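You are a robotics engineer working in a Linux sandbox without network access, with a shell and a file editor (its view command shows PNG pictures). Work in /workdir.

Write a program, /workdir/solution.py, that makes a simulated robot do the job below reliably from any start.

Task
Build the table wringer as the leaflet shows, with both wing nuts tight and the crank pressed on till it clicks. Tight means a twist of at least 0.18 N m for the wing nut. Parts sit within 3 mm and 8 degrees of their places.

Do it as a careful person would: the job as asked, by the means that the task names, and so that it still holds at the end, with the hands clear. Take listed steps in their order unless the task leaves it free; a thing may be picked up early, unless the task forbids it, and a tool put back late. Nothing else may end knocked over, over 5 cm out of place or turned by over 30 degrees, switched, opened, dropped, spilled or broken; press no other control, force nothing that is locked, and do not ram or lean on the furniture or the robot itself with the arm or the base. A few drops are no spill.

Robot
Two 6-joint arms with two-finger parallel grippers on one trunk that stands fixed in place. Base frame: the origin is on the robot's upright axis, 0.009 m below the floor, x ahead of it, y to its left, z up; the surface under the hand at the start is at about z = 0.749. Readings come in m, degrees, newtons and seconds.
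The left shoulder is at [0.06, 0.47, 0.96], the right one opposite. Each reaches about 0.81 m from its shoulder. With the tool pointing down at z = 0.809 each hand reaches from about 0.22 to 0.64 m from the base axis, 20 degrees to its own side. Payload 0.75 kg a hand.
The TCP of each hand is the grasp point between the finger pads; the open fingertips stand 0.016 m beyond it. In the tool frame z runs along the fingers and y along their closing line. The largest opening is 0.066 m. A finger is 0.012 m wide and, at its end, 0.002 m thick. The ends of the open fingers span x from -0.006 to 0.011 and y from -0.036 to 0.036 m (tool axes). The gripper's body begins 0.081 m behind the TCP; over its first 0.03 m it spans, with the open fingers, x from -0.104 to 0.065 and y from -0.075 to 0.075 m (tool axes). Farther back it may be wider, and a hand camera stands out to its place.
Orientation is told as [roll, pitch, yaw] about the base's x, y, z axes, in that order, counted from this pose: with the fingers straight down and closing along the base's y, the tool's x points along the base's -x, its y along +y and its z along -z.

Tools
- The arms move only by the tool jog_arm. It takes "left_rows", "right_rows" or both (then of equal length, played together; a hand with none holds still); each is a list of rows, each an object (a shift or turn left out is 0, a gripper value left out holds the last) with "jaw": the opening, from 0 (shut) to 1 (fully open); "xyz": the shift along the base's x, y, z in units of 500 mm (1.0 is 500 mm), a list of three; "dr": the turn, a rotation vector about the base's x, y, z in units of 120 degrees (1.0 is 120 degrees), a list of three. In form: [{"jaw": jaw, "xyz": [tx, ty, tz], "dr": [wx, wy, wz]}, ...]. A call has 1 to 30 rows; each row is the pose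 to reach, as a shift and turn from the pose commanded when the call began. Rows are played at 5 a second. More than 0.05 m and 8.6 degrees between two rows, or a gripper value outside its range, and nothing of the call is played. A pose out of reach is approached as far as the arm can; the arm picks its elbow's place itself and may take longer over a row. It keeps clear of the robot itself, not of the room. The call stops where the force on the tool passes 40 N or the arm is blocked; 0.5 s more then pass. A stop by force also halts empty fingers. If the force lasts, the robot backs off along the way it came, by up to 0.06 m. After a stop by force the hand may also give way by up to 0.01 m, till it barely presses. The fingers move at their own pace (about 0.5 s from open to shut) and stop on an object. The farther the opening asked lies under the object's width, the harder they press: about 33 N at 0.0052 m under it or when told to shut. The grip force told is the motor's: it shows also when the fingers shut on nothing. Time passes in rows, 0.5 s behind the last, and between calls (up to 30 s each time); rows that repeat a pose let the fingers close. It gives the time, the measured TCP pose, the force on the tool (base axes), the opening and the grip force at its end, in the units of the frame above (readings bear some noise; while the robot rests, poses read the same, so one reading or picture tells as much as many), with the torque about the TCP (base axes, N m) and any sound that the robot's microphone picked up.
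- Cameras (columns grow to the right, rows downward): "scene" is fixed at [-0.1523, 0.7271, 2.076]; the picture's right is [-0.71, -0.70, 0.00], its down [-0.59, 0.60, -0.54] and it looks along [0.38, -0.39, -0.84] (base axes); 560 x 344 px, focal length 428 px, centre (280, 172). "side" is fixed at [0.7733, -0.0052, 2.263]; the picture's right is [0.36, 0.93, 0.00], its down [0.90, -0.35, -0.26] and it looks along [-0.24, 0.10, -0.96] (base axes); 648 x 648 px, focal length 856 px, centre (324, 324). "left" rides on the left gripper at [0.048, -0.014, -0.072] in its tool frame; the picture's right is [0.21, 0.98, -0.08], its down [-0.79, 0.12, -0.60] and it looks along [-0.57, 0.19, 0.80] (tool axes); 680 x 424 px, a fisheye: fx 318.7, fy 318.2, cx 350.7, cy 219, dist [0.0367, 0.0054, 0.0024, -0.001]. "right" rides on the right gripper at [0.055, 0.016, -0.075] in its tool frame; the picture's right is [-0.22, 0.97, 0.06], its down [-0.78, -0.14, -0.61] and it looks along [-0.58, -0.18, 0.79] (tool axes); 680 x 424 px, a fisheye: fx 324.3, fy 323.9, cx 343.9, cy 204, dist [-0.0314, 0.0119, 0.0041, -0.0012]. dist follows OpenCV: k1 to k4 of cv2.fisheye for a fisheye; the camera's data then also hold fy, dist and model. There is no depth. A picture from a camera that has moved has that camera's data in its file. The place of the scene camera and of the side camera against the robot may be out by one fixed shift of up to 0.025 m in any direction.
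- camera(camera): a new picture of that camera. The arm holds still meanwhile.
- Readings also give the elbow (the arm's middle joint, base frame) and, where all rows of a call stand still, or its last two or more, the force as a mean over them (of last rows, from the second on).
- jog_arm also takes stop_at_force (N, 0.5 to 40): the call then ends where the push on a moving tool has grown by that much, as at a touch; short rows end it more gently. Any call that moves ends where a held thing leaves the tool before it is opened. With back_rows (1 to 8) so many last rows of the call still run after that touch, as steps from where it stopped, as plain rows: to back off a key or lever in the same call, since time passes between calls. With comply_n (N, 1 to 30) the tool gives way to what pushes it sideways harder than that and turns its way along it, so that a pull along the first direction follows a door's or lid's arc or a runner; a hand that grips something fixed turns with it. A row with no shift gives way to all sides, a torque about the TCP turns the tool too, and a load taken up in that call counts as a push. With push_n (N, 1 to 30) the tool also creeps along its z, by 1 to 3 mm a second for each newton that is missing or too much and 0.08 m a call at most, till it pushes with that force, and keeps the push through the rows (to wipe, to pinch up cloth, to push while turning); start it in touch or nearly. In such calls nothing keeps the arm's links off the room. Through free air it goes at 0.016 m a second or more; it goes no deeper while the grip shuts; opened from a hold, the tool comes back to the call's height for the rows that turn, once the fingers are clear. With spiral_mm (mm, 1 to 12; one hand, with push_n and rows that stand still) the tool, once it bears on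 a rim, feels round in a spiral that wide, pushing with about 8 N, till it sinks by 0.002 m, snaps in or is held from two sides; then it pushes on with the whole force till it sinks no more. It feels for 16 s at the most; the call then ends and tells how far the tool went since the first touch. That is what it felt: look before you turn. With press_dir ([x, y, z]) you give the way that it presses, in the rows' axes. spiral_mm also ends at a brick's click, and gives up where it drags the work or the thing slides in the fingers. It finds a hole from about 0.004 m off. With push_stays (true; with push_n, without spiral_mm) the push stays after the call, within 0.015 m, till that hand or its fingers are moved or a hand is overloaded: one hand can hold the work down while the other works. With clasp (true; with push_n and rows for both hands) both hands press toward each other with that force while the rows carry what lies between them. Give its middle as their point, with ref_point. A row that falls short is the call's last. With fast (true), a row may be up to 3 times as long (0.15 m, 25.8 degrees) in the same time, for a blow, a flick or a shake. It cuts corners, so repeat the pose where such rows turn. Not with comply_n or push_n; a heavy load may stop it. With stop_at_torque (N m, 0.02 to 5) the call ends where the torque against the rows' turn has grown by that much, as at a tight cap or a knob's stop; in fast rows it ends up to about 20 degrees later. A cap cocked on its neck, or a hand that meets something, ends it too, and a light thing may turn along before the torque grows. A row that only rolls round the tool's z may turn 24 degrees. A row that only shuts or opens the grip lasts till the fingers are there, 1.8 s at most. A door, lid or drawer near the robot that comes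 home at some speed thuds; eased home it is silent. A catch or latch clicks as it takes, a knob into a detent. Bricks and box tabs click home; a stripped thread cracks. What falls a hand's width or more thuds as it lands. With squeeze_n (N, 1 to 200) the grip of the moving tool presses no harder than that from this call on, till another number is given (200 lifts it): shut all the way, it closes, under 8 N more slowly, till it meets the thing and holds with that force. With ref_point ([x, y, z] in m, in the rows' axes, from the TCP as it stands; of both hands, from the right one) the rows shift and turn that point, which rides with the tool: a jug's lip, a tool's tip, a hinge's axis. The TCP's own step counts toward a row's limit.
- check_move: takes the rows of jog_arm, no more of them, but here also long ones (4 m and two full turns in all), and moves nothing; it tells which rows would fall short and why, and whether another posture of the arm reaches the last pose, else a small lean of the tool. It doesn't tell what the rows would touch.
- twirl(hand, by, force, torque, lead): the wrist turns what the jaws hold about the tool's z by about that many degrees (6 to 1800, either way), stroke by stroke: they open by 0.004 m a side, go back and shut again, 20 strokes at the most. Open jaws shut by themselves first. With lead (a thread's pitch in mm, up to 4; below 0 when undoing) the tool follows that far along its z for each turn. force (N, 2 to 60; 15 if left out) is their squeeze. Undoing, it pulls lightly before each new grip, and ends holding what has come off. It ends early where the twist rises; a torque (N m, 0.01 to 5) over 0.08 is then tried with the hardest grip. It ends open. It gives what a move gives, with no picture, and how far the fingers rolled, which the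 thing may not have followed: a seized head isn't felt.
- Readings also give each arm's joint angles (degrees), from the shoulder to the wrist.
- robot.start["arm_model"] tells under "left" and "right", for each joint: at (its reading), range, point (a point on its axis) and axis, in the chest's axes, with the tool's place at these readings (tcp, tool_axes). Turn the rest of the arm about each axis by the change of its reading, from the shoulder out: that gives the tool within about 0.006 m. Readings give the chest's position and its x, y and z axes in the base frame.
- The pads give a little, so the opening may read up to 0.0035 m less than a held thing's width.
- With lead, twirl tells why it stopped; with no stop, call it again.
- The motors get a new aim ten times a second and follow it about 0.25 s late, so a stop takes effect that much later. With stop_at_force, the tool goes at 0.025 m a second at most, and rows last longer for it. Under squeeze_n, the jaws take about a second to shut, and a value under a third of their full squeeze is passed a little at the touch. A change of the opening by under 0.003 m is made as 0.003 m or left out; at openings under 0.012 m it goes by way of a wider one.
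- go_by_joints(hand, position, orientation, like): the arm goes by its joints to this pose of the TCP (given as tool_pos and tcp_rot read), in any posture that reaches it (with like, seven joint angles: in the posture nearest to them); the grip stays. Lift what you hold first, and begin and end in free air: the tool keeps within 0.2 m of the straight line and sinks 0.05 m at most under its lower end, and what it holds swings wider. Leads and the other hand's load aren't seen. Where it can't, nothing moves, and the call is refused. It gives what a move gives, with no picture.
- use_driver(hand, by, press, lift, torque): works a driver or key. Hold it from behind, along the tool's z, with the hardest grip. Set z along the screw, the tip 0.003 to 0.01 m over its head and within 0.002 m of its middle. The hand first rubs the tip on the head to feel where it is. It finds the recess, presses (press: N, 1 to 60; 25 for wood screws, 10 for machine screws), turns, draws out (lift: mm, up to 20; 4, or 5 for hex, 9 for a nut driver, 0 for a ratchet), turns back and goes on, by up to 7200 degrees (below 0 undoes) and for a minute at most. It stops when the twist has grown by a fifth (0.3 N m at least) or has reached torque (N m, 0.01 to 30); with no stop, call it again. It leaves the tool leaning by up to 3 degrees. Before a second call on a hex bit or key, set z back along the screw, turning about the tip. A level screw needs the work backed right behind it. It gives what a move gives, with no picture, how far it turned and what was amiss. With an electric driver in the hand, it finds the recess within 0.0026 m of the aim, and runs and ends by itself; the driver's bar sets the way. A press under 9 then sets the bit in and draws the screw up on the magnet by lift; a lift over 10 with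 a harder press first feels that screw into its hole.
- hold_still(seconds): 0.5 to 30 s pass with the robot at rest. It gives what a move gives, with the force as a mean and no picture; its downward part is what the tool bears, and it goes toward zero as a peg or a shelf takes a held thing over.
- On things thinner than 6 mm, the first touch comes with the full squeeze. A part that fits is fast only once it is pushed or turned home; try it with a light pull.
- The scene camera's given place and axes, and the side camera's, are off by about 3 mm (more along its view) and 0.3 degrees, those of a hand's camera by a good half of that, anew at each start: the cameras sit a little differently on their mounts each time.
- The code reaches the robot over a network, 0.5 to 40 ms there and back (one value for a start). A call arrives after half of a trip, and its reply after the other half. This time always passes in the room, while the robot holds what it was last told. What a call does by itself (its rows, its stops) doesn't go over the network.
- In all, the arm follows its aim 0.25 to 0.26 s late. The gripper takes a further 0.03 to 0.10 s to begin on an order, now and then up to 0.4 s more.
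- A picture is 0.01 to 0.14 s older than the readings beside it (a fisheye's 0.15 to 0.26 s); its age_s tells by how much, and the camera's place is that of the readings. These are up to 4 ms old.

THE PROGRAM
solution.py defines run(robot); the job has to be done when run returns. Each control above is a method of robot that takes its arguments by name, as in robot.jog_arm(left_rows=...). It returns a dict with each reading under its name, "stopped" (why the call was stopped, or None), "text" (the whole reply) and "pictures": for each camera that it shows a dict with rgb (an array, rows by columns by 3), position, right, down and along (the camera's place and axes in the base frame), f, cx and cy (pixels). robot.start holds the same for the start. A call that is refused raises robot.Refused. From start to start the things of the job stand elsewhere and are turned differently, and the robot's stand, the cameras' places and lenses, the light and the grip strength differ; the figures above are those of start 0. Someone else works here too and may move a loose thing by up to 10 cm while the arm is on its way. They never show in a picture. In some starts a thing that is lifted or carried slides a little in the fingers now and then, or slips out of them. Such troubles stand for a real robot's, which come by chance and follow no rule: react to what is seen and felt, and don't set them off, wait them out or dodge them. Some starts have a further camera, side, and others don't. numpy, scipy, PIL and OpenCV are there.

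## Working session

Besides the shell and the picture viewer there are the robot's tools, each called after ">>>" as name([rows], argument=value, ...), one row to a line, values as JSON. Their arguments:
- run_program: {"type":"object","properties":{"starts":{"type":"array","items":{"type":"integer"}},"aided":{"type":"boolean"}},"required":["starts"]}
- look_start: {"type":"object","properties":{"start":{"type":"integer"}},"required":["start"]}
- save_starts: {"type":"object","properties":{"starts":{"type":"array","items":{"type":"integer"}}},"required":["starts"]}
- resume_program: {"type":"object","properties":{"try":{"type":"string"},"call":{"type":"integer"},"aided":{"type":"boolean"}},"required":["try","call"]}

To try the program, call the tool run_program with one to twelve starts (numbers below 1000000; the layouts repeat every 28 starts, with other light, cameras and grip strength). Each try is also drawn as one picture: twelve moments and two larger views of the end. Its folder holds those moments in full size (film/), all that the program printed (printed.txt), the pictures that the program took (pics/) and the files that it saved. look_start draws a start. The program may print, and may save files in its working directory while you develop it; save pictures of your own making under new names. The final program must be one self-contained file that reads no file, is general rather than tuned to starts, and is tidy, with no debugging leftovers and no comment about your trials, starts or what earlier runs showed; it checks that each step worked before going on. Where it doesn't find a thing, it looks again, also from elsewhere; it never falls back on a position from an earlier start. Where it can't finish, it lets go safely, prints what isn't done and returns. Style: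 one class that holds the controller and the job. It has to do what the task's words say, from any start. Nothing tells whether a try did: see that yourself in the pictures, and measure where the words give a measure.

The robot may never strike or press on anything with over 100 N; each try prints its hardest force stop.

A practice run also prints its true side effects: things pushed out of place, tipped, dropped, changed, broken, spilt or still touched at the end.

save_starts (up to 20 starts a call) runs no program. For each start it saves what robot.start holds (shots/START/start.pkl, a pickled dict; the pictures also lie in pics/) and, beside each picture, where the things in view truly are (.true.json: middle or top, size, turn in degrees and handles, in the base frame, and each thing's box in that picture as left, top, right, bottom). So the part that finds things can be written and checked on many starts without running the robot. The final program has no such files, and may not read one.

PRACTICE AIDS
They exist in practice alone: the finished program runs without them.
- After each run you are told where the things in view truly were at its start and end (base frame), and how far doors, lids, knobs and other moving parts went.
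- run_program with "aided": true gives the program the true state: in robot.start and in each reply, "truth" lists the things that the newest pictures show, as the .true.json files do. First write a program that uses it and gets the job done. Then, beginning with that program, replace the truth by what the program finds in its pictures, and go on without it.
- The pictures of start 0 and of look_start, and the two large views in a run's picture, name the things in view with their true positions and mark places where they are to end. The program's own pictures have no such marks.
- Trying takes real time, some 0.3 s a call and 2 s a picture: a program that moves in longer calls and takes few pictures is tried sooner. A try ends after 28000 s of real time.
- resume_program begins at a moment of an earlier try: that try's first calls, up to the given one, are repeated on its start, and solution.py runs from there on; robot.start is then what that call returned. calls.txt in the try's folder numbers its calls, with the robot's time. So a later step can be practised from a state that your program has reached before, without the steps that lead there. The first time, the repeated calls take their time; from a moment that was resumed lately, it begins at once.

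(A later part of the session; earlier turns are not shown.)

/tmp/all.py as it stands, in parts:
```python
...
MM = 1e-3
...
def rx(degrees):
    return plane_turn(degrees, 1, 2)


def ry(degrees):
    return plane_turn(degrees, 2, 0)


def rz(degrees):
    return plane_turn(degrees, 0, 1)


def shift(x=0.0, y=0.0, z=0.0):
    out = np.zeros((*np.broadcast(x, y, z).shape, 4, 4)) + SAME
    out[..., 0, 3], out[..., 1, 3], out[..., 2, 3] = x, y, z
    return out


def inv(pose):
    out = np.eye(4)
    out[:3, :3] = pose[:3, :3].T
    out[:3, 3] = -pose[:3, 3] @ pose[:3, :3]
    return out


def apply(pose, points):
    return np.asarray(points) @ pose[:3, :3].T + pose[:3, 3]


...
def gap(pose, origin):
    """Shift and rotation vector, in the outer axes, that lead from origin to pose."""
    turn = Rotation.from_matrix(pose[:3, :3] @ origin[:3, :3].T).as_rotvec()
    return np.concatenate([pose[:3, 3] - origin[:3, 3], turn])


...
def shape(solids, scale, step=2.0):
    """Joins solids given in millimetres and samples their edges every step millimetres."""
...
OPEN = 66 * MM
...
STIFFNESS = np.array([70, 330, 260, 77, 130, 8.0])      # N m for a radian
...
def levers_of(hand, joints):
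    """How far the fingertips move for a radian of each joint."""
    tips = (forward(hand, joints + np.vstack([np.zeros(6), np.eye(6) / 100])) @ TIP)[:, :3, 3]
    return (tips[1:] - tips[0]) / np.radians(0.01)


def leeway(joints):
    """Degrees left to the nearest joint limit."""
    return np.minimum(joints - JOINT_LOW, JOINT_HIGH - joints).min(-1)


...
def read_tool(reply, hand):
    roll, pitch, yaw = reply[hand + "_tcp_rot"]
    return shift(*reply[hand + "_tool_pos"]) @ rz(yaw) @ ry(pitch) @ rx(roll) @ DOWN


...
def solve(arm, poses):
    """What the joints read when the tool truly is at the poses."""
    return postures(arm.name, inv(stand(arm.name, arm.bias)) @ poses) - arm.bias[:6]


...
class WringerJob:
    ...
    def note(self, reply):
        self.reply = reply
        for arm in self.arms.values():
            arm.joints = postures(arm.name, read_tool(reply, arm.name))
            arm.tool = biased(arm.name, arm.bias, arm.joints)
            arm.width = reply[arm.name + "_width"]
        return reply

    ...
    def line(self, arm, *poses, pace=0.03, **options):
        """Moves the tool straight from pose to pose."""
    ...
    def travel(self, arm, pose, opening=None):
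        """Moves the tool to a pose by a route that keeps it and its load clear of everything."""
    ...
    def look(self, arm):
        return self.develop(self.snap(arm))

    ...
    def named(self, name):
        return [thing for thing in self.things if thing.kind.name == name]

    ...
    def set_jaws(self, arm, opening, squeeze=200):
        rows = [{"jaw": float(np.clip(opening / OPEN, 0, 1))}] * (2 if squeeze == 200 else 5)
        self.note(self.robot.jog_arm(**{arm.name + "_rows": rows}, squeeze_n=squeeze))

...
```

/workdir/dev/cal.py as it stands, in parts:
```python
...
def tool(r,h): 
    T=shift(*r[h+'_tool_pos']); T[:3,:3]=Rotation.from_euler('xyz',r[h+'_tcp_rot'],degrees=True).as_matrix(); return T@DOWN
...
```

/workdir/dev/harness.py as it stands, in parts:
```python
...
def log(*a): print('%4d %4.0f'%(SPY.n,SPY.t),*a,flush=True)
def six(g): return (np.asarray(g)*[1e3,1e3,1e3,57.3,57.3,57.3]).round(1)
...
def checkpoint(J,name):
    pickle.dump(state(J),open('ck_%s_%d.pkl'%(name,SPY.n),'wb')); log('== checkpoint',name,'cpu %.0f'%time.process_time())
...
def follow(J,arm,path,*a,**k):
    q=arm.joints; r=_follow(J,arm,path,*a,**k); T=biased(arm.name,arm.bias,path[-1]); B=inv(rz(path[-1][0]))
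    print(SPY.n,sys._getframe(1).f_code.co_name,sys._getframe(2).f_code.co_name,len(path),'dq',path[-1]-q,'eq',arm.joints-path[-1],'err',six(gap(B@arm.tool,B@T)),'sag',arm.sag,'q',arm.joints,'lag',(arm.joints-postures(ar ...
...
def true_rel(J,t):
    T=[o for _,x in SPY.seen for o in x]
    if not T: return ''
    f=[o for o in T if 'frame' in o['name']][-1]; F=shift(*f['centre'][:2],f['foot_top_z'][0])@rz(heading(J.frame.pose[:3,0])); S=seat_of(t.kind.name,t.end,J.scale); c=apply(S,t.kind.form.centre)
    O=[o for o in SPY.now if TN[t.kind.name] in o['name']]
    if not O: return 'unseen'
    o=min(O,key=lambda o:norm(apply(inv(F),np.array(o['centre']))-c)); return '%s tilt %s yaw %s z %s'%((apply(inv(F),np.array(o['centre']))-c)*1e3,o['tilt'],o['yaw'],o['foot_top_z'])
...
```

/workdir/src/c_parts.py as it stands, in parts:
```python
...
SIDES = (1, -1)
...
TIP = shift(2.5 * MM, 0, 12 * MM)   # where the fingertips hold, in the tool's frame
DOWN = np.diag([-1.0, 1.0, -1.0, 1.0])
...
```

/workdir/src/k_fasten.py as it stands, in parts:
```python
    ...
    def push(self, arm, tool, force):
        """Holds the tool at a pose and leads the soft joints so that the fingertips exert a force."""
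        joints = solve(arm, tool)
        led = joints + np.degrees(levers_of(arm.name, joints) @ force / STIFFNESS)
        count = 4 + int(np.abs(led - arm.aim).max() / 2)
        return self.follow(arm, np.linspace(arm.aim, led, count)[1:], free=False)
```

```bash
cd /workdir && cat > dev/x4.py <<'EOF'
RESUME=['/workdir/runs/032_start48/ck_behind_1131.pkl']
def main(J):
    arm=J.arms['left']; base=J.base; seat=J.crank_seat; k=J.scale
    t=J.named('crank')[0]; R=J.named('cream roller')[0]; G=J.named('grey roller')[0]
    corner=np.array([7.0,1,15.5])*MM
    def say(f):
        F=J.reply['left_ft_force']; J.look(arm); fr=[o for o in SPY.now if 'frame' in o['name']][0]
        log(f,F,apply(inv(base)@arm.tool,corner)*1e3/k,'w%.1f'%(arm.width*1e3/k),J.reply['left_grasp_force'],true_rel(J,t)[:40],true_rel(J,R)[:18],true_rel(J,G)[:6])
    ori=seat@inv(arm.hold)
    def at(x,y=0,z=80.5):
        T=ori.copy(); T[:3,3]+=np.array([x,y,z])*k*MM-apply(T,corner); return base@T
    J.line(arm,at(190),pace=.004,free=False)
    for f in (5,9,13,15,7,0):
        x=apply(inv(base)@arm.tool,corner)[0]/k/MM
        s=J.push(arm,at(x),-base[:3,0]*f)
    J.line(arm,at(195),at(200,-30,130),pace=.01); say('off')
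    best=[]
    for lean in (45,55,65):
        for side in (0,180):
            T=base@shift(*np.array([149,-5,80])*k*MM)@rx(lean)@ry(9)@rz(90+side)@DOWN@inv(TIP); q=solve(arm,T); log(lean,side,q,leeway(q)); best.append((abs(lean-55)+100*(leeway(q)<0)+10*(T[2,0]<0),len(best),T))
    T=min(best)[2]
    log([apply(inv(base)@T@TIP,np.array([0,s*.0275,.002]))*1e3/k for s in SIDES])
    J.travel(arm,T@shift(z=-.07),OPEN)
    for b in (.055,.045,.037): J.line(arm,T@shift(z=-b),pace=.005)
    say('before'); J.line(arm,T,pace=.006); say('at'); checkpoint(J,'at')
    J.set_jaws(arm,0); say('shut'); J.note(J.robot.hold_still(seconds=2)); say('held')
    J.set_jaws(arm,OPEN); J.note(J.robot.hold_still(seconds=2)); say('open')
EOF
dev/mk dev/harness.py dev/x4.py
```

```text
(no output)
```

>>> resume_program(try="032_start48", call=1131, aided=true)

```text
start 48: the program ran to its end; ended at 1681 s after 23 calls; force stops 0; side effects: wringer drive is still touched; picture: runs/036_start48/film.png
truly, at the start (base frame, m): green wringer frame middle [0.625, 0.071, 0.834], turned -78.0 degrees; white drip pan middle [0.607, 0.304, 0.745], turned -162.0 degrees; wooden bearing block middle [0.528, 0.549, 0.746], turned -169.0 degrees; wooden bearing block middle [0.617, -0.125, 0.746], turned 109.0 degrees; brass pressure block middle [0.424, -0.209, 0.758], turned 139.0 degrees; brass pressure block middle [0.51, -0.143, 0.758], turned -35.0 degrees; red rubber buffer middle [0.447, 0.414, 0.746], turned -173.0 degrees; red rubber buffer middle [0.463, -0.323, 0.746], turned 8.0 degrees; cream drive roller middle [0.481, 0.07, 0.761], turned -7.0 degrees; grey top roller middle [0.403, 0.076, 0.761], turned 177.0 degrees; green top bar middle [0.753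, 0.5, 0.743], turned -87.0 degrees; wing nut middle [0.534, -0.306, 0.744], turned -90.0 degrees; wing nut middle [0.577, -0.162, 0.744], turned 31.0 degrees; green wringer crank middle [0.614, -0.315, 0.749], turned 16.0 degrees; wooden roller rest middle [0.438, 0.075, 0.75], turned -93.0 degrees
truly, at the end (base frame, m): green wringer frame middle [0.517, 0.484, 0.834], turned -68.0 degrees; white drip pan middle [0.518, 0.483, 0.753], turned -68.0 degrees; wooden bearing block middle [0.564, 0.367, 0.802], turned 112.0 degrees; wooden bearing block middle [0.47, 0.601, 0.802], turned -68.0 degrees; brass pressure block middle [0.564, 0.366, 0.874], turned 112.0 degrees; brass pressure block middle [0.469, 0.601, 0.874], turned -68.0 degrees; red rubber buffer middle [0.563, 0.365, 0.895], turned 122.0 degrees; cream drive roller middle [0.518, 0.48, 0.813], turned -158.0 degrees; grey top roller middle [0.515, 0.491, 0.851], turned -158.0 degrees; green top bar middle [0.517, 0.485, 0.912], turned -68.0 degrees; wing nut middle [0.583, 0.374, 0.929], turned -143.0 degrees; wing nut middle [0.488, 0.609, 0.929], turned -120.0 degrees; green wringer crank middle [0.584, 0.314, 0.788], turned -158.0 degrees; wooden roller rest middle [0.434, 0.076, 0.75], turned -93.0 degrees; masking tape middle [0.957, 0.507, 0.749], turned -137.0 degrees
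```

```bash
cd /workdir && dev/lo 036; cat > dev/pv <<'EOF'
#!/usr/bin/env python
# dev/pv RUN i j k.. : tile of the program's own pictures by index (negative from the end)
import sys,cv2,glob,numpy as np
d=sorted(glob.glob('/workdir/runs/'+sys.argv[1]+'*'))[-1]; F=sorted(glob.glob(d+'/pics/*.png'),key=lambda f:int(f.split('/')[-1].split('_')[0])); ims=[]
for n in sys.argv[2:]:
    im=cv2.imread(F[int(n)]); im=(255*(im/255.)**.8).astype(np.uint8); cv2.putText(im,F[int(n)].split('/')[-1],(10,25),0,.6,(255,255,255),2); ims.append(im)
c=1 if len(ims)==1 else 2 if len(ims)<=6 else 3
while len(ims)%c: ims.append(ims[0]*0)
im=np.vstack([np.hstack(ims[i:i+c]) for i in range(0,len(ims),c)]); s=min(1,1300/im.shape[1])
cv2.imwrite('/tmp/t.jpg',cv2.resize(im,None,fx=s,fy=s,interpolation=cv2.INTER_AREA),[1,88])
EOF
chmod +x dev/pv; dev/pv 036 -4 -2
```

```text
1131 1646 resumed /workdir/runs/032_start48/ck_behind_1131.pkl
1140 1658 off [6.0, -4.5, -2.8] [198.4 -29.9 125.3] w0.0 25.7 [-8.9 -3.1 -0.2] tilt 91 yaw -169.0 z [0 [-8.1 -0.2 0.4] t [-8.2 
1140 1658 45 0 [-26.6 34 101.4 64.8 41.1 -104.2] 27.149002118538426
1140 1658 45 180 [-27 34.2 102 65.5 41.1 74.5] 27.094313200070893
1140 1658 55 0 [-29.2 36 105.2 81.8 45.7 -123.6] 30.036438192404418
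1140 1658 55 180 [-29.5 36.4 105.6 82.3 45.8 55.3] 29.6410922736968
1140 1658 65 0 [-31.4 39.5 107.2 94.1 53.7 -138.4] 25.890660183653523
1140 1658 65 180 [-31.6 40.1 107.4 94.4 54 40.8] 25.606421885962533
1140 1658 [array([177.6, 0.5, 76.2]), array([119.7, -7 , 81.4])]
1145 1665 before [-3.4, 2.2, 1.8] [155.7 -30.8 105.1] w69.7 0.1 [-8.9 -3.1 -0.2] tilt 91 yaw -169.0 z [0 [-8.1 -0.2 0.4] t [-8.2 
1147 1668 at [-11.0, 2.4, 9.9] [150.4 -0.9 84.2] w70.2 1.8 [-8.1 -1.3 -1.2] tilt 91 yaw -172.0 z [0 [-7.7 0.7 0.4] t [-7.2 
1147 1668 == checkpoint at cpu 1
1148 1674 TEXT heard: snap
1149 1674 shut [-12.2, 0.5, 10.1] [150.9 -1.2 85.2] w59.0 32.9 [-8.9 -3.1 0.8] tilt 90 yaw -158.0 z [0 [-7.2 -0.6 0.4] t [-7.2 
1151 1676 held [-10.9, 1.3, 9.6] [151 -1.2 85.2] w59.0 33.2 [-8.9 -3.1 0.8] tilt 90 yaw -158.0 z [0 [-7.2 -0.6 0.4] t [-7.2 
1154 1680 open [-6.2, 0.7, 4.6] [153.1 -1 84.6] w70.2 0.0 [-8.9 -3.1 0.8] tilt 90 yaw -158.0 z [0 [-7.2 -0.6 0.4] t [-7.2 
1154 1680 == checkpoint end cpu 1
```

View /tmp/t.jpg

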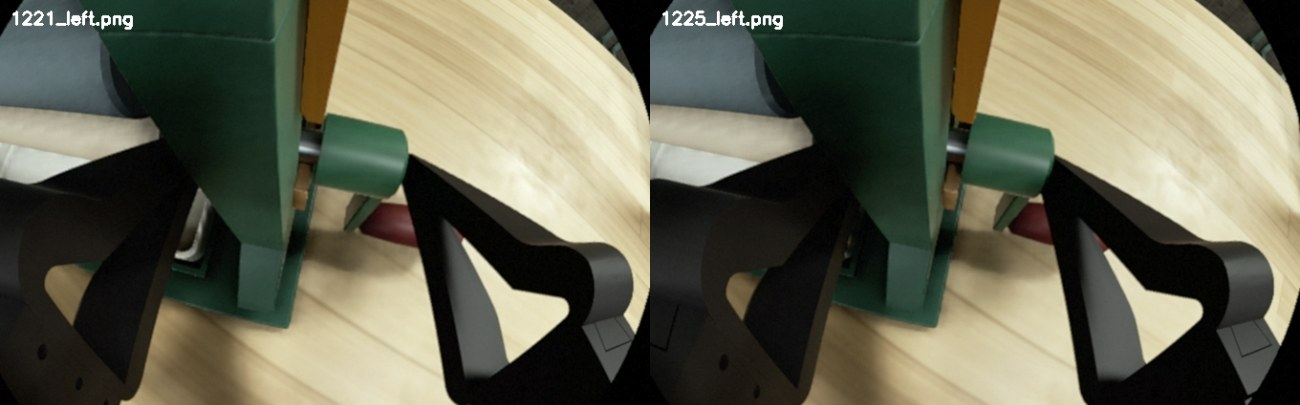

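```bash
cd /workdir && cp dev/x4.py dev/x6.py && cat > dev/x4.py <<'EOF'
RESUME=['/workdir/runs/036_start48/ck_at_1147.pkl']
def main(J):
    arm=J.arms['left']; base=J.base; seat=J.crank_seat; k=J.scale
    t=J.named('crank')[0]; R=J.named('cream roller')[0]; G=J.named('grey roller')[0]
    corner=np.array([7.0,1,15.5])*MM
    def say(f):
        F=J.reply['left_ft_force']; J.look(arm)
        log(f,F,apply(inv(base)@arm.tool,corner)*1e3/k,'w%.1f'%(arm.width*1e3/k),J.reply['left_grasp_force'],true_rel(J,t)[:40],true_rel(J,R)[:18],true_rel(J,G)[:6])
    for f in (5,8,11,14,17,20,23,26,29,33):
        J.set_jaws(arm,0,f); say(f)
        if 'snap' in J.reply['text']: print({k:v for k,v in J.reply.items() if k not in('truth',)}); break
EOF
dev/mk dev/harness.py dev/x4.py
```

```text
(no output)
```

>>> resume_program(try="036_start48", call=1147, aided=true)

```text
start 48: the program ran to its end; ended at 1691 s after 20 calls; force stops 0; side effects: wringer block is still touched; wringer drive is still touched; wringer crank is still touched; picture: runs/037_start48/film.png
truly, at the start (base frame, m): green wringer frame middle [0.625, 0.071, 0.834], turned -78.0 degrees; white drip pan middle [0.607, 0.304, 0.745], turned -162.0 degrees; wooden bearing block middle [0.528, 0.549, 0.746], turned -169.0 degrees; wooden bearing block middle [0.617, -0.125, 0.746], turned 109.0 degrees; brass pressure block middle [0.424, -0.209, 0.758], turned 139.0 degrees; brass pressure block middle [0.51, -0.143, 0.758], turned -35.0 degrees; red rubber buffer middle [0.447, 0.414, 0.746], turned -173.0 degrees; red rubber buffer middle [0.463, -0.323, 0.746], turned 8.0 degrees; cream drive roller middle [0.481, 0.07, 0.761], turned -7.0 degrees; grey top roller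 middle [0.403, 0.076, 0.761], turned 177.0 degrees; green top bar middle [0.753, 0.5, 0.743], turned -87.0 degrees; wing nut middle [0.534, -0.306, 0.744], turned -90.0 degrees; wing nut middle [0.577, -0.162, 0.744], turned 31.0 degrees; green wringer crank middle [0.614, -0.315, 0.749], turned 16.0 degrees; wooden roller rest middle [0.438, 0.075, 0.75], turned -93.0 degrees
truly, at the end (base frame, m): green wringer frame middle [0.517, 0.484, 0.834], turned -68.0 degrees; white drip pan middle [0.518, 0.483, 0.753], turned -68.0 degrees; wooden bearing block middle [0.565, 0.366, 0.802], turned 112.0 degrees; wooden bearing block middle [0.47, 0.601, 0.802], turned -68.0 degrees; brass pressure block middle [0.564, 0.366, 0.874], turned 112.0 degrees; brass pressure block middle [0.469, 0.601, 0.874], turned -68.0 degrees; red rubber buffer middle [0.563, 0.366, 0.895], turned 122.0 degrees; cream drive roller middle [0.519, 0.48, 0.813], turned -158.0 degrees; grey top roller middle [0.515, 0.491, 0.851], turned -158.0 degrees; green top bar middle [0.517, 0.485, 0.912], turned -68.0 degrees; wing nut middle [0.583, 0.374, 0.929], turned -143.0 degrees; wing nut middle [0.488, 0.609, 0.929], turned -120.0 degrees; green wringer crank middle [0.584, 0.313, 0.788], turned -158.0 degrees; wooden roller rest middle [0.434, 0.076, 0.75], turned -93.0 degrees; masking tape middle [0.957, 0.507, 0.749], turned -137.0 degrees
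```

```bash
cd /workdir && dev/lo 037 0 9999 tool_pos; grep tool_pos runs/037*/out.txt | cut -c1-2500
```

```text
1147 1668 resumed /workdir/runs/036_start48/ck_at_1147.pkl
1149 1674 5 [-15.5, 0.7, 11.3] [148.5 -0.4 84.6] w65.2 6.9 [-8.5 -2.2 -0.2] tilt 90 yaw -160.0 z [0 [-7.2 -0.6 0.4] t [-7.2 
1151 1676 8 [-14.4, 1.0, 12.0] [148.7 -0.5 84.6] w65.2 7.0 [-8.5 -2.2 -0.2] tilt 90 yaw -160.0 z [0 [-6.8 0.3 0.4] t [-7.2 
1153 1678 11 [-15.7, 2.5, 11.2] [148.8 -0.6 84.5] w65.2 9.1 [-8.5 -2.2 -0.2] tilt 90 yaw -160.0 z [0 [-6.8 0.3 0.4] t [-7.2 
1155 1680 14 [-14.2, 2.0, 9.1] [149.8 -0.9 84.3] w64.0 11.5 [-7.6 -2.6 -0.2] tilt 90 yaw -159.0 z [0 [-6.8 0.3 0.4] t [-7.2 
1157 1682 17 [-10.2, 0.1, 8.7] [150.8 -1.1 84.7] w61.0 16.4 [-8 -3.5 -0.2] tilt 90 yaw -160.0 z [0 [-6.8 0.3 0.4] t [-7.2 
1159 1683 20 [-12.4, 0.1, 11.0] [151.4 -1.1 85 ] w59.8 18.4 [-8 -3.5 0.8] tilt 90 yaw -159.0 z [0 [-6.8 0.3 0.4] t [-7.2 
1161 1685 23 [-12.4, 0.6, 10.1] [151.3 -1.1 85 ] w59.8 18.5 [-8 -3.5 0.8] tilt 90 yaw -159.0 z [0 [-6.8 0.3 0.4] t [-7.2 
1163 1687 26 [-12.0, 0.7, 11.3] [151.3 -1.1 85 ] w59.4 26.0 [-8 -3.5 0.8] tilt 90 yaw -158.0 z [0 [-6.8 0.3 0.4] t [-7.2 
1165 1689 29 [-11.6, 0.3, 10.5] [151.3 -1.1 85 ] w59.4 25.7 [-8 -3.5 0.8] tilt 90 yaw -158.0 z [0 [-6.8 0.3 0.4] t [-7.2 
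1167 1690 33 [-12.0, 1.2, 10.1] [151.3 -1.1 85 ] w59.4 33.3 [-8 -3.5 0.8] tilt 90 yaw -158.0 z [0 [-6.8 0.3 0.4] t [-7.2 
1167 1690 == checkpoint end cpu 1
```

```bash
cd /workdir
cat > dev/x4.py <<'EOF'
RESUME=['/workdir/runs/030_start48/ck_in_1116.pkl']
def main(J):
    arm=J.arms['left']; base=J.base; seat=J.crank_seat
    t=J.named('crank')[0]; R=J.named('cream roller')[0]; G=J.named('grey roller')[0]
    def say(f):
        F=J.reply['left_ft_force']; left=gap(inv(base)@arm.tool@arm.hold,seat); J.look(arm)
        log(f,F,six(left),'w%.1f'%(arm.width*1e3),true_rel(J,t)[:36],true_rel(J,R)[:18],true_rel(J,G)[:6])
    say('start')
    for f,d in ((4,0),(7,0),(8,0),(8,8),(10,16),(12,24),(14,24),(16,24),(18,24),(20,24),(21,24),(10,12),(0,0)):
        x=gap(inv(base)@arm.tool@arm.hold,seat)[0]
        J.push(arm,base@shift(x=x)@seat@inv(arm.hold),-base[:3,0]*f-[0,0,d]); say((f,d))
        if 'snap' in J.reply['text']: print({k:v for k,v in J.reply.items() if k not in('truth','text') and not k.startswith(('left','right','chest'))})
EOF
dev/mk dev/harness.py dev/x4.py
```

```text
(no output)
```

>>> resume_program(try="030_start48", call=1116, aided=true)

```text
start 48: the program ran to its end; ended at 1650 s after 27 calls; force stops 0; side effects: wringer crank is still touched; picture: runs/038_start48/film.png
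truly, at the start (base frame, m): green wringer frame middle [0.625, 0.071, 0.834], turned -78.0 degrees; white drip pan middle [0.607, 0.304, 0.745], turned -162.0 degrees; wooden bearing block middle [0.528, 0.549, 0.746], turned -169.0 degrees; wooden bearing block middle [0.617, -0.125, 0.746], turned 109.0 degrees; brass pressure block middle [0.424, -0.209, 0.758], turned 139.0 degrees; brass pressure block middle [0.51, -0.143, 0.758], turned -35.0 degrees; red rubber buffer middle [0.447, 0.414, 0.746], turned -173.0 degrees; red rubber buffer middle [0.463, -0.323, 0.746], turned 8.0 degrees; cream drive roller middle [0.481, 0.07, 0.761], turned -7.0 degrees; grey top roller middle [0.403, 0.076, 0.761], turned 177.0 degrees; green top bar middle [0.753, 0.5, 0.743], turned -87.0 degrees; wing nut middle [0.534, -0.306, 0.744], turned -90.0 degrees; wing nut middle [0.577, -0.162, 0.744], turned 31.0 degrees; green wringer crank middle [0.614, -0.315, 0.749], turned 16.0 degrees; wooden roller rest middle [0.438, 0.075, 0.75], turned -93.0 degrees
truly, at the end (base frame, m): green wringer frame middle [0.528, 0.454, 0.834], turned -69.0 degrees; white drip pan middle [0.53, 0.453, 0.753], turned -69.0 degrees; wooden bearing block middle [0.574, 0.335, 0.803], turned 111.0 degrees; wooden bearing block middle [0.483, 0.571, 0.802], turned -69.0 degrees; brass pressure block middle [0.574, 0.335, 0.875], turned 111.0 degrees; brass pressure block middle [0.482, 0.571, 0.874], turned -69.0 degrees; red rubber buffer middle [0.573, 0.335, 0.897], turned 122.0 degrees; cream drive roller middle [0.534, 0.439, 0.814], turned -158.0 degrees; grey top roller middle [0.531, 0.45, 0.851], turned -115.0 degrees; green top bar middle [0.529, 0.455, 0.912], turned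 -69.0 degrees; wing nut middle [0.593, 0.343, 0.929], turned -144.0 degrees; wing nut middle [0.501, 0.579, 0.929], turned -121.0 degrees; green wringer crank middle [0.622, 0.282, 0.821], turned 21.0 degrees; wooden roller rest middle [0.434, 0.076, 0.75], turned -93.0 degrees; masking tape middle [0.957, 0.507, 0.749], turned -137.0 degrees
```

```bash
cd /workdir && dev/lo 038
```

```text
1116 1630 resumed /workdir/runs/030_start48/ck_in_1116.pkl
1117 1630 start [5.0, -5.5, -3.7] [4 -1.7 1.9 0 0.1 -0.5] w23.4 [4.7 19.4 37.8] tilt 90 yaw 20.0 z [1.3 -0.9 0.4] t [1.3 0
1119 1632 (4, 0) [-6.8, 0.8, -0.4] [1.3 -1 2.1 -0.2 -0.2 0.6] w23.4 [2.3 21.4 37.8] tilt 89 yaw 21.0 z [1.3 -0.9 0.4] t [0.9 
1121 1633 (7, 0) [4.0, -8.3, -3.3] [-0.9 -0.6 1.4 0.2 -0.3 0.5] w23.4 [-0.8 21.7 37.8] tilt 90 yaw 22.0 z [0.4 -0.5 0.4] t [0 0
1123 1635 (8, 0) [8.0, -11.5, -3.3] [-2.4 -0.4 1.5 0.3 -0.4 0.4] w23.4 [-1.7 22 37.8] tilt 90 yaw 22.0 z [-0.5 -0.1 0.4] t [0 0
1125 1636 (8, 8) [2.0, -6.5, 7.2] [-2.3 -1 0.3 0 -0.4 0.4] w23.4 [-1.3 23 36.8] tilt 90 yaw 22.0 z [-1.4 0.3 0.4] t [-0.5 
1127 1638 (10, 16) [6.2, -11.4, 12.6] [-2.8 -0.9 0 0 -0.3 0.4] w23.4 [-2.7 22.4 36.8] tilt 90 yaw 22.0 z [-1.4 0.3 0.4] t [-0.9 
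1129 1639 (12, 24) [5.0, -10.2, 17.0] [-3.6 -0.9 -0.4 -0.2 -0.2 0.1] w23.4 [-2.7 22.4 35.8] tilt 90 yaw 22.0 z [-1.4 0.3 0.4] t [-1.8 
1131 1640 (14, 24) [8.7, -14.6, 15.9] [-4.5 -0.9 -0.4 -0.3 0 0.2] w23.4 [-3.6 22.8 35.8] tilt 90 yaw 22.0 z [-2.7 -0.3 0.4] t [-2.8 
1133 1642 (16, 24) [13.2, -18.1, 9.9] [-6 -1.6 -0.3 -0.4 -0.1 0.2] w23.4 [-4.9 22.3 35.8] tilt 90 yaw 22.0 z [-3.7 0.1 0.4] t [-3.7 
1135 1643 (18, 24) [10.6, -17.1, 8.2] [-7.7 -2.1 -0.4 -0.6 -0.2 0 ] w23.4 [-6.2 21.7 35.8] tilt 90 yaw 22.0 z [-5 -0.4 0.4] t [-5 
1136 1645 TEXT heard: snap
1137 1645 (20, 24) [10.5, -20.1, 10.6] [-9.8 -1.8 0 -0.6 -0.1 0.2] w23.4 [-8.4 21.6 35.8] tilt 90 yaw 22.0 z [-6.3 -1 0.4] t [-5.9 
{'stopped': None, 'time_s': 1644.7, 'heard': 'snap', 'stops so far': '9, the hardest at 40 N', 'pictures': {}}
1139 1646 (21, 24) [14.0, -21.9, 10.0] [-10.2 -1.8 0 -0.3 -0.7 0 ] w23.4 [-8.4 21.6 36.8] tilt 90 yaw 22.0 z [-6.3 -1 1.4] t [-5.9 
1141 1648 (10, 12) [-17.6, 14.9, -8.3] [-0.6 -0.8 3.3 -0.2 -1.3 -0.2] w23.4 [0 23.5 36.8] tilt 90 yaw 22.0 z [2.1 1 1.4] tilt [2.6 1
1143 1650 (0, 0) [-12.4, 14.8, -20.1] [34.5 -4.7 5.2 0.6 -2 -3.6] w23.0 [3.3 21.1 33.8] tilt 90 yaw 21.0 z [4.9 -0.2 1.4] t [4.8 1
1143 1650 == checkpoint end cpu 1
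```

```bash
cd /workdir && cat > dev/x4.py <<'EOF'
RESUME=['/workdir/runs/030_start48/ck_in_1116.pkl']
def main(J):
    arm=J.arms['left']; base=J.base; seat=J.crank_seat
    t=J.named('crank')[0]; R=J.named('cream roller')[0]; G=J.named('grey roller')[0]
    def say(f):
        F=J.reply['left_ft_force']; left=gap(inv(base)@arm.tool@arm.hold,seat); SPY.camera(camera='left')
        log(f,F,six(left),'off',six(gap(arm.command,read_tool(J.reply,'left')))[:3],true_rel(J,t)[:26],true_rel(J,R)[:6],true_rel(J,G)[:6])
    def led(f,d,a=0):
        x=gap(inv(base)@arm.tool@arm.hold,seat)[0]; q=solve(arm,base@shift(x=x)@seat@rz(a)@inv(arm.hold))
        return q+np.degrees(levers_of('left',q)@(-base[:3,0]*f-[0,0,d])/STIFFNESS)
    J.push(arm,base@seat@inv(arm.hold),-base[:3,0]*6); say(6)
    for i,f in enumerate((8,11,13,15,17,19,21)):
        J.follow(arm,np.linspace(arm.aim,led(f,1.3*f,6*(-1)**i),3)[1:],free=False); say(f)
        if 'snap' in J.reply['text']: break
    J.follow(arm,np.linspace(arm.aim,led(21,24),3)[1:],free=False); say(21)
    for f in (19,17,15):
        J.follow(arm,np.linspace(arm.aim,led(f,22),3)[1:],free=False); print([l for l in J.reply['text'].split('\n') if not l.startswith(('left_','right','chest'))]); say(f)
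EOF
dev/mk dev/harness.py dev/x4.py
```

```text
(no output)
```

>>> resume_program(try="030_start48", call=1116, aided=true)

```text
start 48: the program ran to its end; ended at 1642 s after 24 calls; force stops 0; side effects: wringer block is still touched; wringer crank is still touched; picture: runs/039_start48/film.png
truly, at the start (base frame, m): green wringer frame middle [0.625, 0.071, 0.834], turned -78.0 degrees; white drip pan middle [0.607, 0.304, 0.745], turned -162.0 degrees; wooden bearing block middle [0.528, 0.549, 0.746], turned -169.0 degrees; wooden bearing block middle [0.617, -0.125, 0.746], turned 109.0 degrees; brass pressure block middle [0.424, -0.209, 0.758], turned 139.0 degrees; brass pressure block middle [0.51, -0.143, 0.758], turned -35.0 degrees; red rubber buffer middle [0.447, 0.414, 0.746], turned -173.0 degrees; red rubber buffer middle [0.463, -0.323, 0.746], turned 8.0 degrees; cream drive roller middle [0.481, 0.07, 0.761], turned -7.0 degrees; grey top roller middle [0.403, 0.076, 0.761], turned 177.0 degrees; green top bar middle [0.753, 0.5, 0.743], turned -87.0 degrees; wing nut middle [0.534, -0.306, 0.744], turned -90.0 degrees; wing nut middle [0.577, -0.162, 0.744], turned 31.0 degrees; green wringer crank middle [0.614, -0.315, 0.749], turned 16.0 degrees; wooden roller rest middle [0.438, 0.075, 0.75], turned -93.0 degrees
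truly, at the end (base frame, m): green wringer frame middle [0.516, 0.484, 0.834], turned -68.0 degrees; white drip pan middle [0.518, 0.483, 0.753], turned -68.0 degrees; wooden bearing block middle [0.563, 0.367, 0.802], turned 112.0 degrees; wooden bearing block middle [0.469, 0.602, 0.802], turned -68.0 degrees; brass pressure block middle [0.564, 0.367, 0.874], turned 112.0 degrees; brass pressure block middle [0.469, 0.602, 0.874], turned -68.0 degrees; red rubber buffer middle [0.564, 0.367, 0.895], turned 123.0 degrees; cream drive roller middle [0.517, 0.48, 0.813], turned -158.0 degrees; grey top roller middle [0.514, 0.491, 0.851], turned -158.0 degrees; green top bar middle [0.517, 0.485, 0.912], turned -68.0 degrees; wing nut middle [0.582, 0.374, 0.929], turned -143.0 degrees; wing nut middle [0.488, 0.609, 0.929], turned -120.0 degrees; green wringer crank middle [0.607, 0.323, 0.821], turned 22.0 degrees; wooden roller rest middle [0.434, 0.076, 0.75], turned -93.0 degrees; masking tape middle [0.957, 0.507, 0.749], turned -137.0 degrees
```

```bash
cd /workdir && dev/lo 039; cat src/f_tow.py dev/pall; sed -n 1,60p dev/p1.py
```

```text
1116 1630 resumed /workdir/runs/030_start48/ck_in_1116.pkl
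1118 1632 6 [4.0, -8.0, 1.1] [-0.3 -1.4 1.1 0.1 0 0.3] off [6.2 21.5 8.8] [1 20.9 36.8] tilt 90 y [1.3 [0.9 
1120 1633 8 [2.4, -9.3, 7.2] [-1.9 -1.3 0.4 5.6 -0.2 0.5] off [1.1 25 -4.5] [-1.6 19.8 38.8] tilt 90 y [-0.9 [-0.4 
1122 1634 11 [4.1, -9.2, 4.4] [-3 -0.6 0.5 -6.1 -0.1 0.2] off [4.9 34.4 5.1] [-1.9 24.3 33.8] tilt 90 y [-1 [-0.5 
1124 1635 13 [6.7, -13.9, 11.4] [-4 -0.5 -1 5.2 -0.1 0.2] off [-3.5 42.9 -12.6] [-2.7 22.4 36.8] tilt 90 y [-1.4 [-1.5 
1126 1636 15 [6.2, -12.3, 7.1] [-8.1 -0.1 -0.8 -6.4 0.4 0.4] off [2.6 45.3 -0.8] [-6 24.9 30.8] tilt 90 y [-5.5 [-5 
1128 1636 17 [7.1, -18.3, 16.0] [-9.4 -0.3 -1.2 5 -0.1 0.4] off [-7.7 56.3 -19.4] [-7.1 22.1 35.8] tilt 90 y [-5.9 [-5.8 
1130 1637 19 [9.8, -16.8, 8.6] [-10 0.1 -0.9 -5.9 -0.4 0.1] off [-2.5 61.9 -8 ] [-8.2 24.7 30.8] tilt 90 y [-6.4 [-5.9 
1132 1638 21 [12.2, -24.0, 18.6] [-10.1 -1 -1.6 5.4 -0.5 0.2] off [-11.6 71.1 -26.1] [-8.4 21.6 35.8] tilt 90 y [-7.2 [-6.7 
1133 1640 STOP jog_arm stopped in row 2 (left hand): the arm was blocked (hand on something outside); the commanded pose is now the measured one
1134 1640 21 [0.9, -1.3, 0.6] [-8.7 -1.2 0.5 1.7 -0.9 0.3] off [6.2 -3.4 18.8] [-8 22.5 34.8] tilt 90 y [-7.2 [-7.2 
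['time_s: 1640.5', "left joints allow a turn about the tool's z of: [180.0, -170.0]", 'stops so far: 10, the hardest at 40 N']
1136 1640 19 [6.2, -16.4, 21.4] [-10 -0.9 -1.7 1.1 0.2 -0.2] off [-8 65.2 -18.7] [-8 22.5 33.8] tilt 90 y [-7.2 [-7.2 
['time_s: 1641.4', "left joints allow a turn about the tool's z of: [180.0, -170.0]", 'stops so far: 10, the hardest at 40 N']
1138 1641 17 [11.5, -17.6, 14.2] [-10 -1 -1.5 0.8 -0.2 0 ] off [-3.4 55.6 -7.2] [-8 22.5 33.8] tilt 90 y [-7.2 [-7.2 
['time_s: 1642.3', "left joints allow a turn about the tool's z of: [180.0, -170.0]", 'stops so far: 10, the hardest at 40 N']
1140 1642 15 [2.3, -12.2, 16.7] [-10 -0.9 -1.5 0.6 -0.2 -0.1] off [0.5 46.8 -5 ] [-8 22.5 33.8] tilt 90 y [-7.2 [-7.2 
1140 1642 == checkpoint end cpu 1


# ---------------------------------------------------------------- towing the frame

GYRATION = 0.168   # how far from its middle the frame's friction acts, at the nominal scale


def towed(pose, post, targets, scale, steps=10):
    """The poses that the frame slides through while one post is pulled straight to each target."""
    yaw = np.full(len(targets), heading(pose[:3, 0]))
    start, poses = apply(pose, post)[:2], []
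    stride = (targets - start) / steps
    for i in range(1, steps + 1):
        for _ in range(3):
            lever = rz(yaw)[:, :2, :2] @ post[:2]
            twist = lever[:, 0] * stride[:, 1] - lever[:, 1] * stride[:, 0]
            yaw = yaw + np.degrees(twist / ((GYRATION * scale) ** 2 + post[:2] @ post[:2])) / 3
        poses.append(shift(*(start + i * stride).T, pose[2, 3]) @ rz(yaw) @ shift(*-post[:2]))
    return np.stack(poses, 1)


def remoteness(poses, scale, rollers):
    """How ill the frame's poses suit the left arm's upright hand, and the way to the rollers."""
    posts = apply_each(poses, np.array([(end * CHEEK, y, 0) for end in SIDES for y in (0, STUD)])
                       * scale * MM)[..., :2]
    out = posts - SHOULDER["left"][:2]
    bearing = np.degrees(np.arctan2(out[..., 1], out[..., 0])).min(-1)
    beside = norm(posts[..., None, :] - rollers[:, :2]).min((-1, -2))
    excess = [(norm(out).max(-1) - 0.512) / 0.011, (0.29 - norm(out).min(-1)) / 0.015,
              (-42 - bearing) / 6, (0.15 - beside) / 0.015]
    return np.square(np.maximum(excess, 0)).sum(0)


def plan_tow(arm, frame, kinds, scale, fixed, loose, plot, rollers):
    """Pulls that bring the frame into easy reach: for each, the post and the poses passed."""
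    base = frame.kind.form.high
    rim = np.array([(x * base[0], y * base[1], 0) for x in np.linspace(-1, 1, 17)
                    for y in np.linspace(-1, 1, 9) if max(abs(x), abs(y)) == 1])
    strides = np.array([rz(way)[:2, 0] * length for way in range(0, 360, 15)
                        for length in (0.03, 0.06, 0.1, 0.15, 0.2, 0.26, 0.33)])
    cranks = (short_of("crank", seat_of("crank", 1, scale), 0.007) @ turns_at_seat("crank")[:, None]
              @ np.array([grip.pose for grip in kinds["crank"].grips if not grip.cost])).reshape(-1, 4, 4)
    alone = relief([(frame.kind.form, shift(0.6, 0, 0.7)),
                    (kinds["bar"].form, shift(0.6, 0, 0.72) @ seat_of("bar", 1, scale))], 0.7)
    cranks = cranks[headroom(alone, apply_each(shift(0.6, 0, 0.7) @ cranks, PALM))[:, 3] > 0.01]
    cranks = cranks[cranks[:, 2, 2] < -0.4]

    def final_cost(pose):
        return (remoteness(pose, scale, rollers)
                + min(12, effort(arm, pose @ cranks, 0.04, fixed, 0).min()))

    def pulls(pose, end):
        post = np.array([end * CHEEK, 0, 0]) * scale * MM
        paths = towed(pose, post, apply(pose, post)[:2] + strides, scale)
        points = apply_each(paths, rim)
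        free = (headroom(fixed, points) > -2 * MM).sum(-1)
        free_now = (headroom(fixed, apply(pose, rim)) > -2 * MM).sum()
        squeeze = np.array([9, 4, 1.5, 0.5, 0.15, 0, 0])
        cost = (np.maximum(squeeze[free] - squeeze[free_now] * 0.6 ** np.arange(10), 0).sum(1)
                + 3 + 6 * norm(strides) + 2.5 * (headroom(loose, points)[..., 3] < -2 * MM).mean(1)
                + np.where(within(points, plot, 0.01).all((1, 2)), 0, np.inf))
        grips = rz(90 - 90 * end) @ np.array([grip.pose for grip in frame.kind.grips])
        room = np.minimum(leeway(solve(arm, paths[:, 3::3, None] @ grips)).min(1),
                          leeway(solve(arm, pose @ grips))).max(1)
        return paths, cost + np.where(room > 0, 4 * np.exp(-np.maximum(room, 0) / 6), np.inf)

    beam = [Record(pose=frame.pose, cost=0.0, pulls=[])]
    best = final_cost(frame.pose), []
    for _ in range(4):
        options = []
        for node, end in ((node, end) for node in beam for end in SIDES):
            paths, costs = pulls(node.pose, end)
            hope = node.cost + costs + 2 * np.sqrt(remoteness(paths[:, -1], scale, rollers))
            options += [Record(pose=paths[i, -1], cost=node.cost + costs[i], hope=hope[i],
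                               pulls=[*node.pulls, Record(end=end, poses=paths[i])])
                        for i in np.flatnonzero(node.cost + costs < best[0])]
        beam = []
        for node in sorted(options, key=lambda node: node.hope)[:400]:
            apart = [norm(apply(node.pose - other.pose, rim[::8])).max() for other in beam]
            if len(beam) < 24 and min(apart, default=1) > 0.045:
                beam.append(node)
            if node.cost + remoteness(node.pose, scale, rollers) < best[0]:
                best = min(best, (node.cost + final_cost(node.pose), node.pulls), key=lambda b: b[0])
    return best
#!/bin/bash
cd /workdir; dev/par p1.py $@ | sort -n; cd dev; python -c "
from util import *
cv2.imwrite('a.png',tile([cv2.imread('/tmp/L%02d.png'%s) for s in range(28)],4))"
from lib import *
TN={'frame':'frame','leaflet':'leaflet','top bar':'bar','drip':'pan','grey top':'grey roller','cream':'cream roller','rest':'rest','crank':'crank','buffer':'buffer','brass':'brass block','nut':'wing nut','bearing':'bearing'}
def world(s):
    J=WringerJob(Record(start=start(s))); T=things(s)
    if s<12 and not any('leaflet' in o['name'] for o in T): T=T+[o for o in things(s+28) if 'leaflet' in o['name']]
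    f=[o for o in T if 'frame' in o['name']][0]; r=[o for o in T if 'rest' in o['name']][0]; J.scale=f['size'][0]/.31; J.table=f['foot_top_z'][0]; J.kinds=make_kinds(J.scale)
    if not any('leaflet' in o['name'] for o in T): T.append(dict(name='leaflet',centre=[.79,-.18,0],yaw=-90))
    for o in T:
        n=[v for k,v in TN.items() if k in o['name']][0]; k=J.kinds[n]; y=r['yaw'] if 'roller' in n else o['yaw']
        J.things.append(Record(kind=k,pose=shift(*o['centre'][:2],J.table)@rz(y)@k.lies[0],end=1,grudges=0,seated=False,last_seen=None))
    J.frame=J.named('frame')[0]; A=rz(wrap(r['yaw']+90,180)); R=apply(inv(A),np.vstack([corners_of(t) for t in J.things])); J.plot=shift(*r['centre'][:2],J.table)@A@shift(.24,0,0)
    return J
S=260
def px(p): return (int((1.0-p[1])*S),int((0.98-p[0])*S))
COL={'frame':(0,140,0),'pan':(255,255,255),'bearing':(40,90,160),'brass block':(0,215,255),'buffer':(0,0,255),'cream roller':(180,230,240),'grey roller':(150,130,110),'bar':(60,220,60),'wing nut':(255,0,255),'crank':(255,160,0),'rest':(30,60,110),'leaflet':(200,200,200)}
def poly(im,k,T,fill):
    P=cv2.convexHull(np.array([px(p) for p in apply(T,k.form.corners)]))
    cv2.fillPoly(im,[P],COL[k.name]) if fill else cv2.polylines(im,[P],True,COL[k.name],1)
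if __name__=='__main__':
  for s in [int(a) for a in sys.argv[2:] or range(28)][int(sys.argv[1])::2]:
    J=world(s); t0=time.time(); im=np.full((int(0.85*S),int(1.55*S),3),50,np.uint8); im[0]=255; im[:,0]=255
    for t in J.things: poly(im,t.kind,t.pose,False)
    c,pulls=J.next_pulls(); out='%d tow %.0f x%d %.0fs'%(s,c,len(pulls),time.time()-t0)
    if pulls:
        sw=np.vstack([p.poses for p in pulls])
        J.swept=sw
        for t in J.in_the_way():
            try: l=J.next_leg(t); t.pose=getattr(l,'settled',l.stop) if l.grip.width else J.stops_for(t,1).poses[0]; out+=' %s:%.0f'%(t.kind.name[:3],l.cost)+'odd'*(not l.grip.width)
            except Setback: out+=' %s:FAIL'%t.kind.name[:3]
        for p in pulls:
            e=[p.end*.135*J.scale,0,0]; cv2.arrowedLine(im,px(apply(J.frame.pose,e)),px(apply(p.poses[-1],e)),(0,255,255),2); J.frame.pose=p.poses[-1]; poly(im,J.frame.kind,J.frame.pose,False)
    im2=im.copy(); J.swept=[]; pickle.dump([(t.kind.name,t.pose) for t in J.things],open('/tmp/w%d.pkl'%s,'wb'))
    for t in J.things: poly(im2,t.kind,t.pose,True)
    im=im//2+im2//2; cv2.circle(im,px((.06,.47)),int(.515*S),(110,110,110),1); cv2.imwrite('/tmp/L%02d.png'%s,label(im,str(s))); out+=' |'
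    for n in STAGES:
        for t,e in zip(J.named(n),SIDES):
            t.end=e; out+=' '+n[:3]
            try:
                for i in range(6):
                    l=J.next_leg(t); out+=('%.0f'%l.cost if i==0 else '')+l.arm.name[0].upper()
                    if not l.grip.width: out+='odd'
                    if l.stop is None: out+='g%d'%l.grip.cost if n=='crank' else ''; break
                    t.pose=getattr(l,'settled',l.stop)
            except Setback: m=middle(t)-SHOULDER['left']; out+='FAIL(%.2f,%.0f)'%(norm(m[:2]),wrap(heading(t.pose[:3,0])-heading(m),180))
            t.pose=J.frame.pose@seat_of(n,e,J.scale)
    print(out,'%.0fs'%(time.time()-t0),flush=True)
```

```bash
cd /workdir && cat > dev/x4.py <<'EOF'
RESUME=['/workdir/runs/030_start48/ck_in_1116.pkl']
def main(J):
    arm=J.arms['left']; base=J.base; seat=J.crank_seat
    t=J.named('crank')[0]; R=J.named('cream roller')[0]; G=J.named('grey roller')[0]
    def say(f):
        F=J.reply['left_ft_force']; left=gap(inv(base)@arm.tool@arm.hold,seat); SPY.camera(camera='left')
        log(f,F,J.reply['left_moment'],six(left),true_rel(J,t)[:26],true_rel(J,R)[:6],true_rel(J,G)[:6])
    def here(): return base@shift(x=gap(inv(base)@arm.tool@arm.hold,seat)[0])@seat
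    def led(f,d):
        q=solve(arm,here()@inv(arm.hold))
        return q+np.degrees(levers_of('left',q)@(-base[:3,0]*f-[0,0,d])/STIFFNESS)
    J.push(arm,base@seat@inv(arm.hold),-base[:3,0]*7); say(7)
    def cock(a,x):
        c=apply(seat,np.array([0,0,.01])); return base@shift(x=x)@shift(*c)@ry(a)@shift(*-c)@seat@inv(arm.hold)
    for a,x in ((6,-.002),(10,-.002),(10,.01),(10,.025),(14,.025),(14,.005),(0,.002)):
        J.line(arm,cock(a,x),pace=.015,free=False); say((a,x))
    J.push(arm,here()@inv(arm.hold),-base[:3,0]*7); say(7)
    for f in (28,34):
        J.follow(arm,np.array([led(*a) for a in ((10,12),(16,22),(f,24),(f,24),(f,24),(f,24),(15,15),(5,5),(0,0))]),free=False); say(f)
        if 'snap' in J.reply['text']: break
EOF
dev/mk dev/harness.py dev/x4.py
```

```text
(no output)
```

>>> resume_program(try="030_start48", call=1116, aided=true)

```text
start 48: the program ran to its end; ended at 1645 s after 22 calls; force stops 0; side effects: wringer block is still touched; wringer crank is still touched; picture: runs/040_start48/film.png
truly, at the start (base frame, m): green wringer frame middle [0.625, 0.071, 0.834], turned -78.0 degrees; white drip pan middle [0.607, 0.304, 0.745], turned -162.0 degrees; wooden bearing block middle [0.528, 0.549, 0.746], turned -169.0 degrees; wooden bearing block middle [0.617, -0.125, 0.746], turned 109.0 degrees; brass pressure block middle [0.424, -0.209, 0.758], turned 139.0 degrees; brass pressure block middle [0.51, -0.143, 0.758], turned -35.0 degrees; red rubber buffer middle [0.447, 0.414, 0.746], turned -173.0 degrees; red rubber buffer middle [0.463, -0.323, 0.746], turned 8.0 degrees; cream drive roller middle [0.481, 0.07, 0.761], turned -7.0 degrees; grey top roller middle [0.403, 0.076, 0.761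], turned 177.0 degrees; green top bar middle [0.753, 0.5, 0.743], turned -87.0 degrees; wing nut middle [0.534, -0.306, 0.744], turned -90.0 degrees; wing nut middle [0.577, -0.162, 0.744], turned 31.0 degrees; green wringer crank middle [0.614, -0.315, 0.749], turned 16.0 degrees; wooden roller rest middle [0.438, 0.075, 0.75], turned -93.0 degrees
truly, at the end (base frame, m): green wringer frame middle [0.517, 0.484, 0.834], turned -68.0 degrees; white drip pan middle [0.518, 0.483, 0.753], turned -68.0 degrees; wooden bearing block middle [0.564, 0.367, 0.802], turned 112.0 degrees; wooden bearing block middle [0.469, 0.602, 0.802], turned -68.0 degrees; brass pressure block middle [0.563, 0.367, 0.874], turned 112.0 degrees; brass pressure block middle [0.469, 0.602, 0.874], turned -68.0 degrees; red rubber buffer middle [0.563, 0.366, 0.895], turned 123.0 degrees; cream drive roller middle [0.519, 0.477, 0.814], turned -158.0 degrees; grey top roller middle [0.515, 0.488, 0.851], turned -158.0 degrees; green top bar middle [0.517, 0.485, 0.912], turned -68.0 degrees; wing nut middle [0.583, 0.374, 0.929], turned -143.0 degrees; wing nut middle [0.488, 0.609, 0.929], turned -120.0 degrees; green wringer crank middle [0.61, 0.321, 0.82], turned 22.0 degrees; wooden roller rest middle [0.434, 0.076, 0.75], turned -93.0 degrees; masking tape middle [0.957, 0.507, 0.749], turned -137.0 degrees
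```

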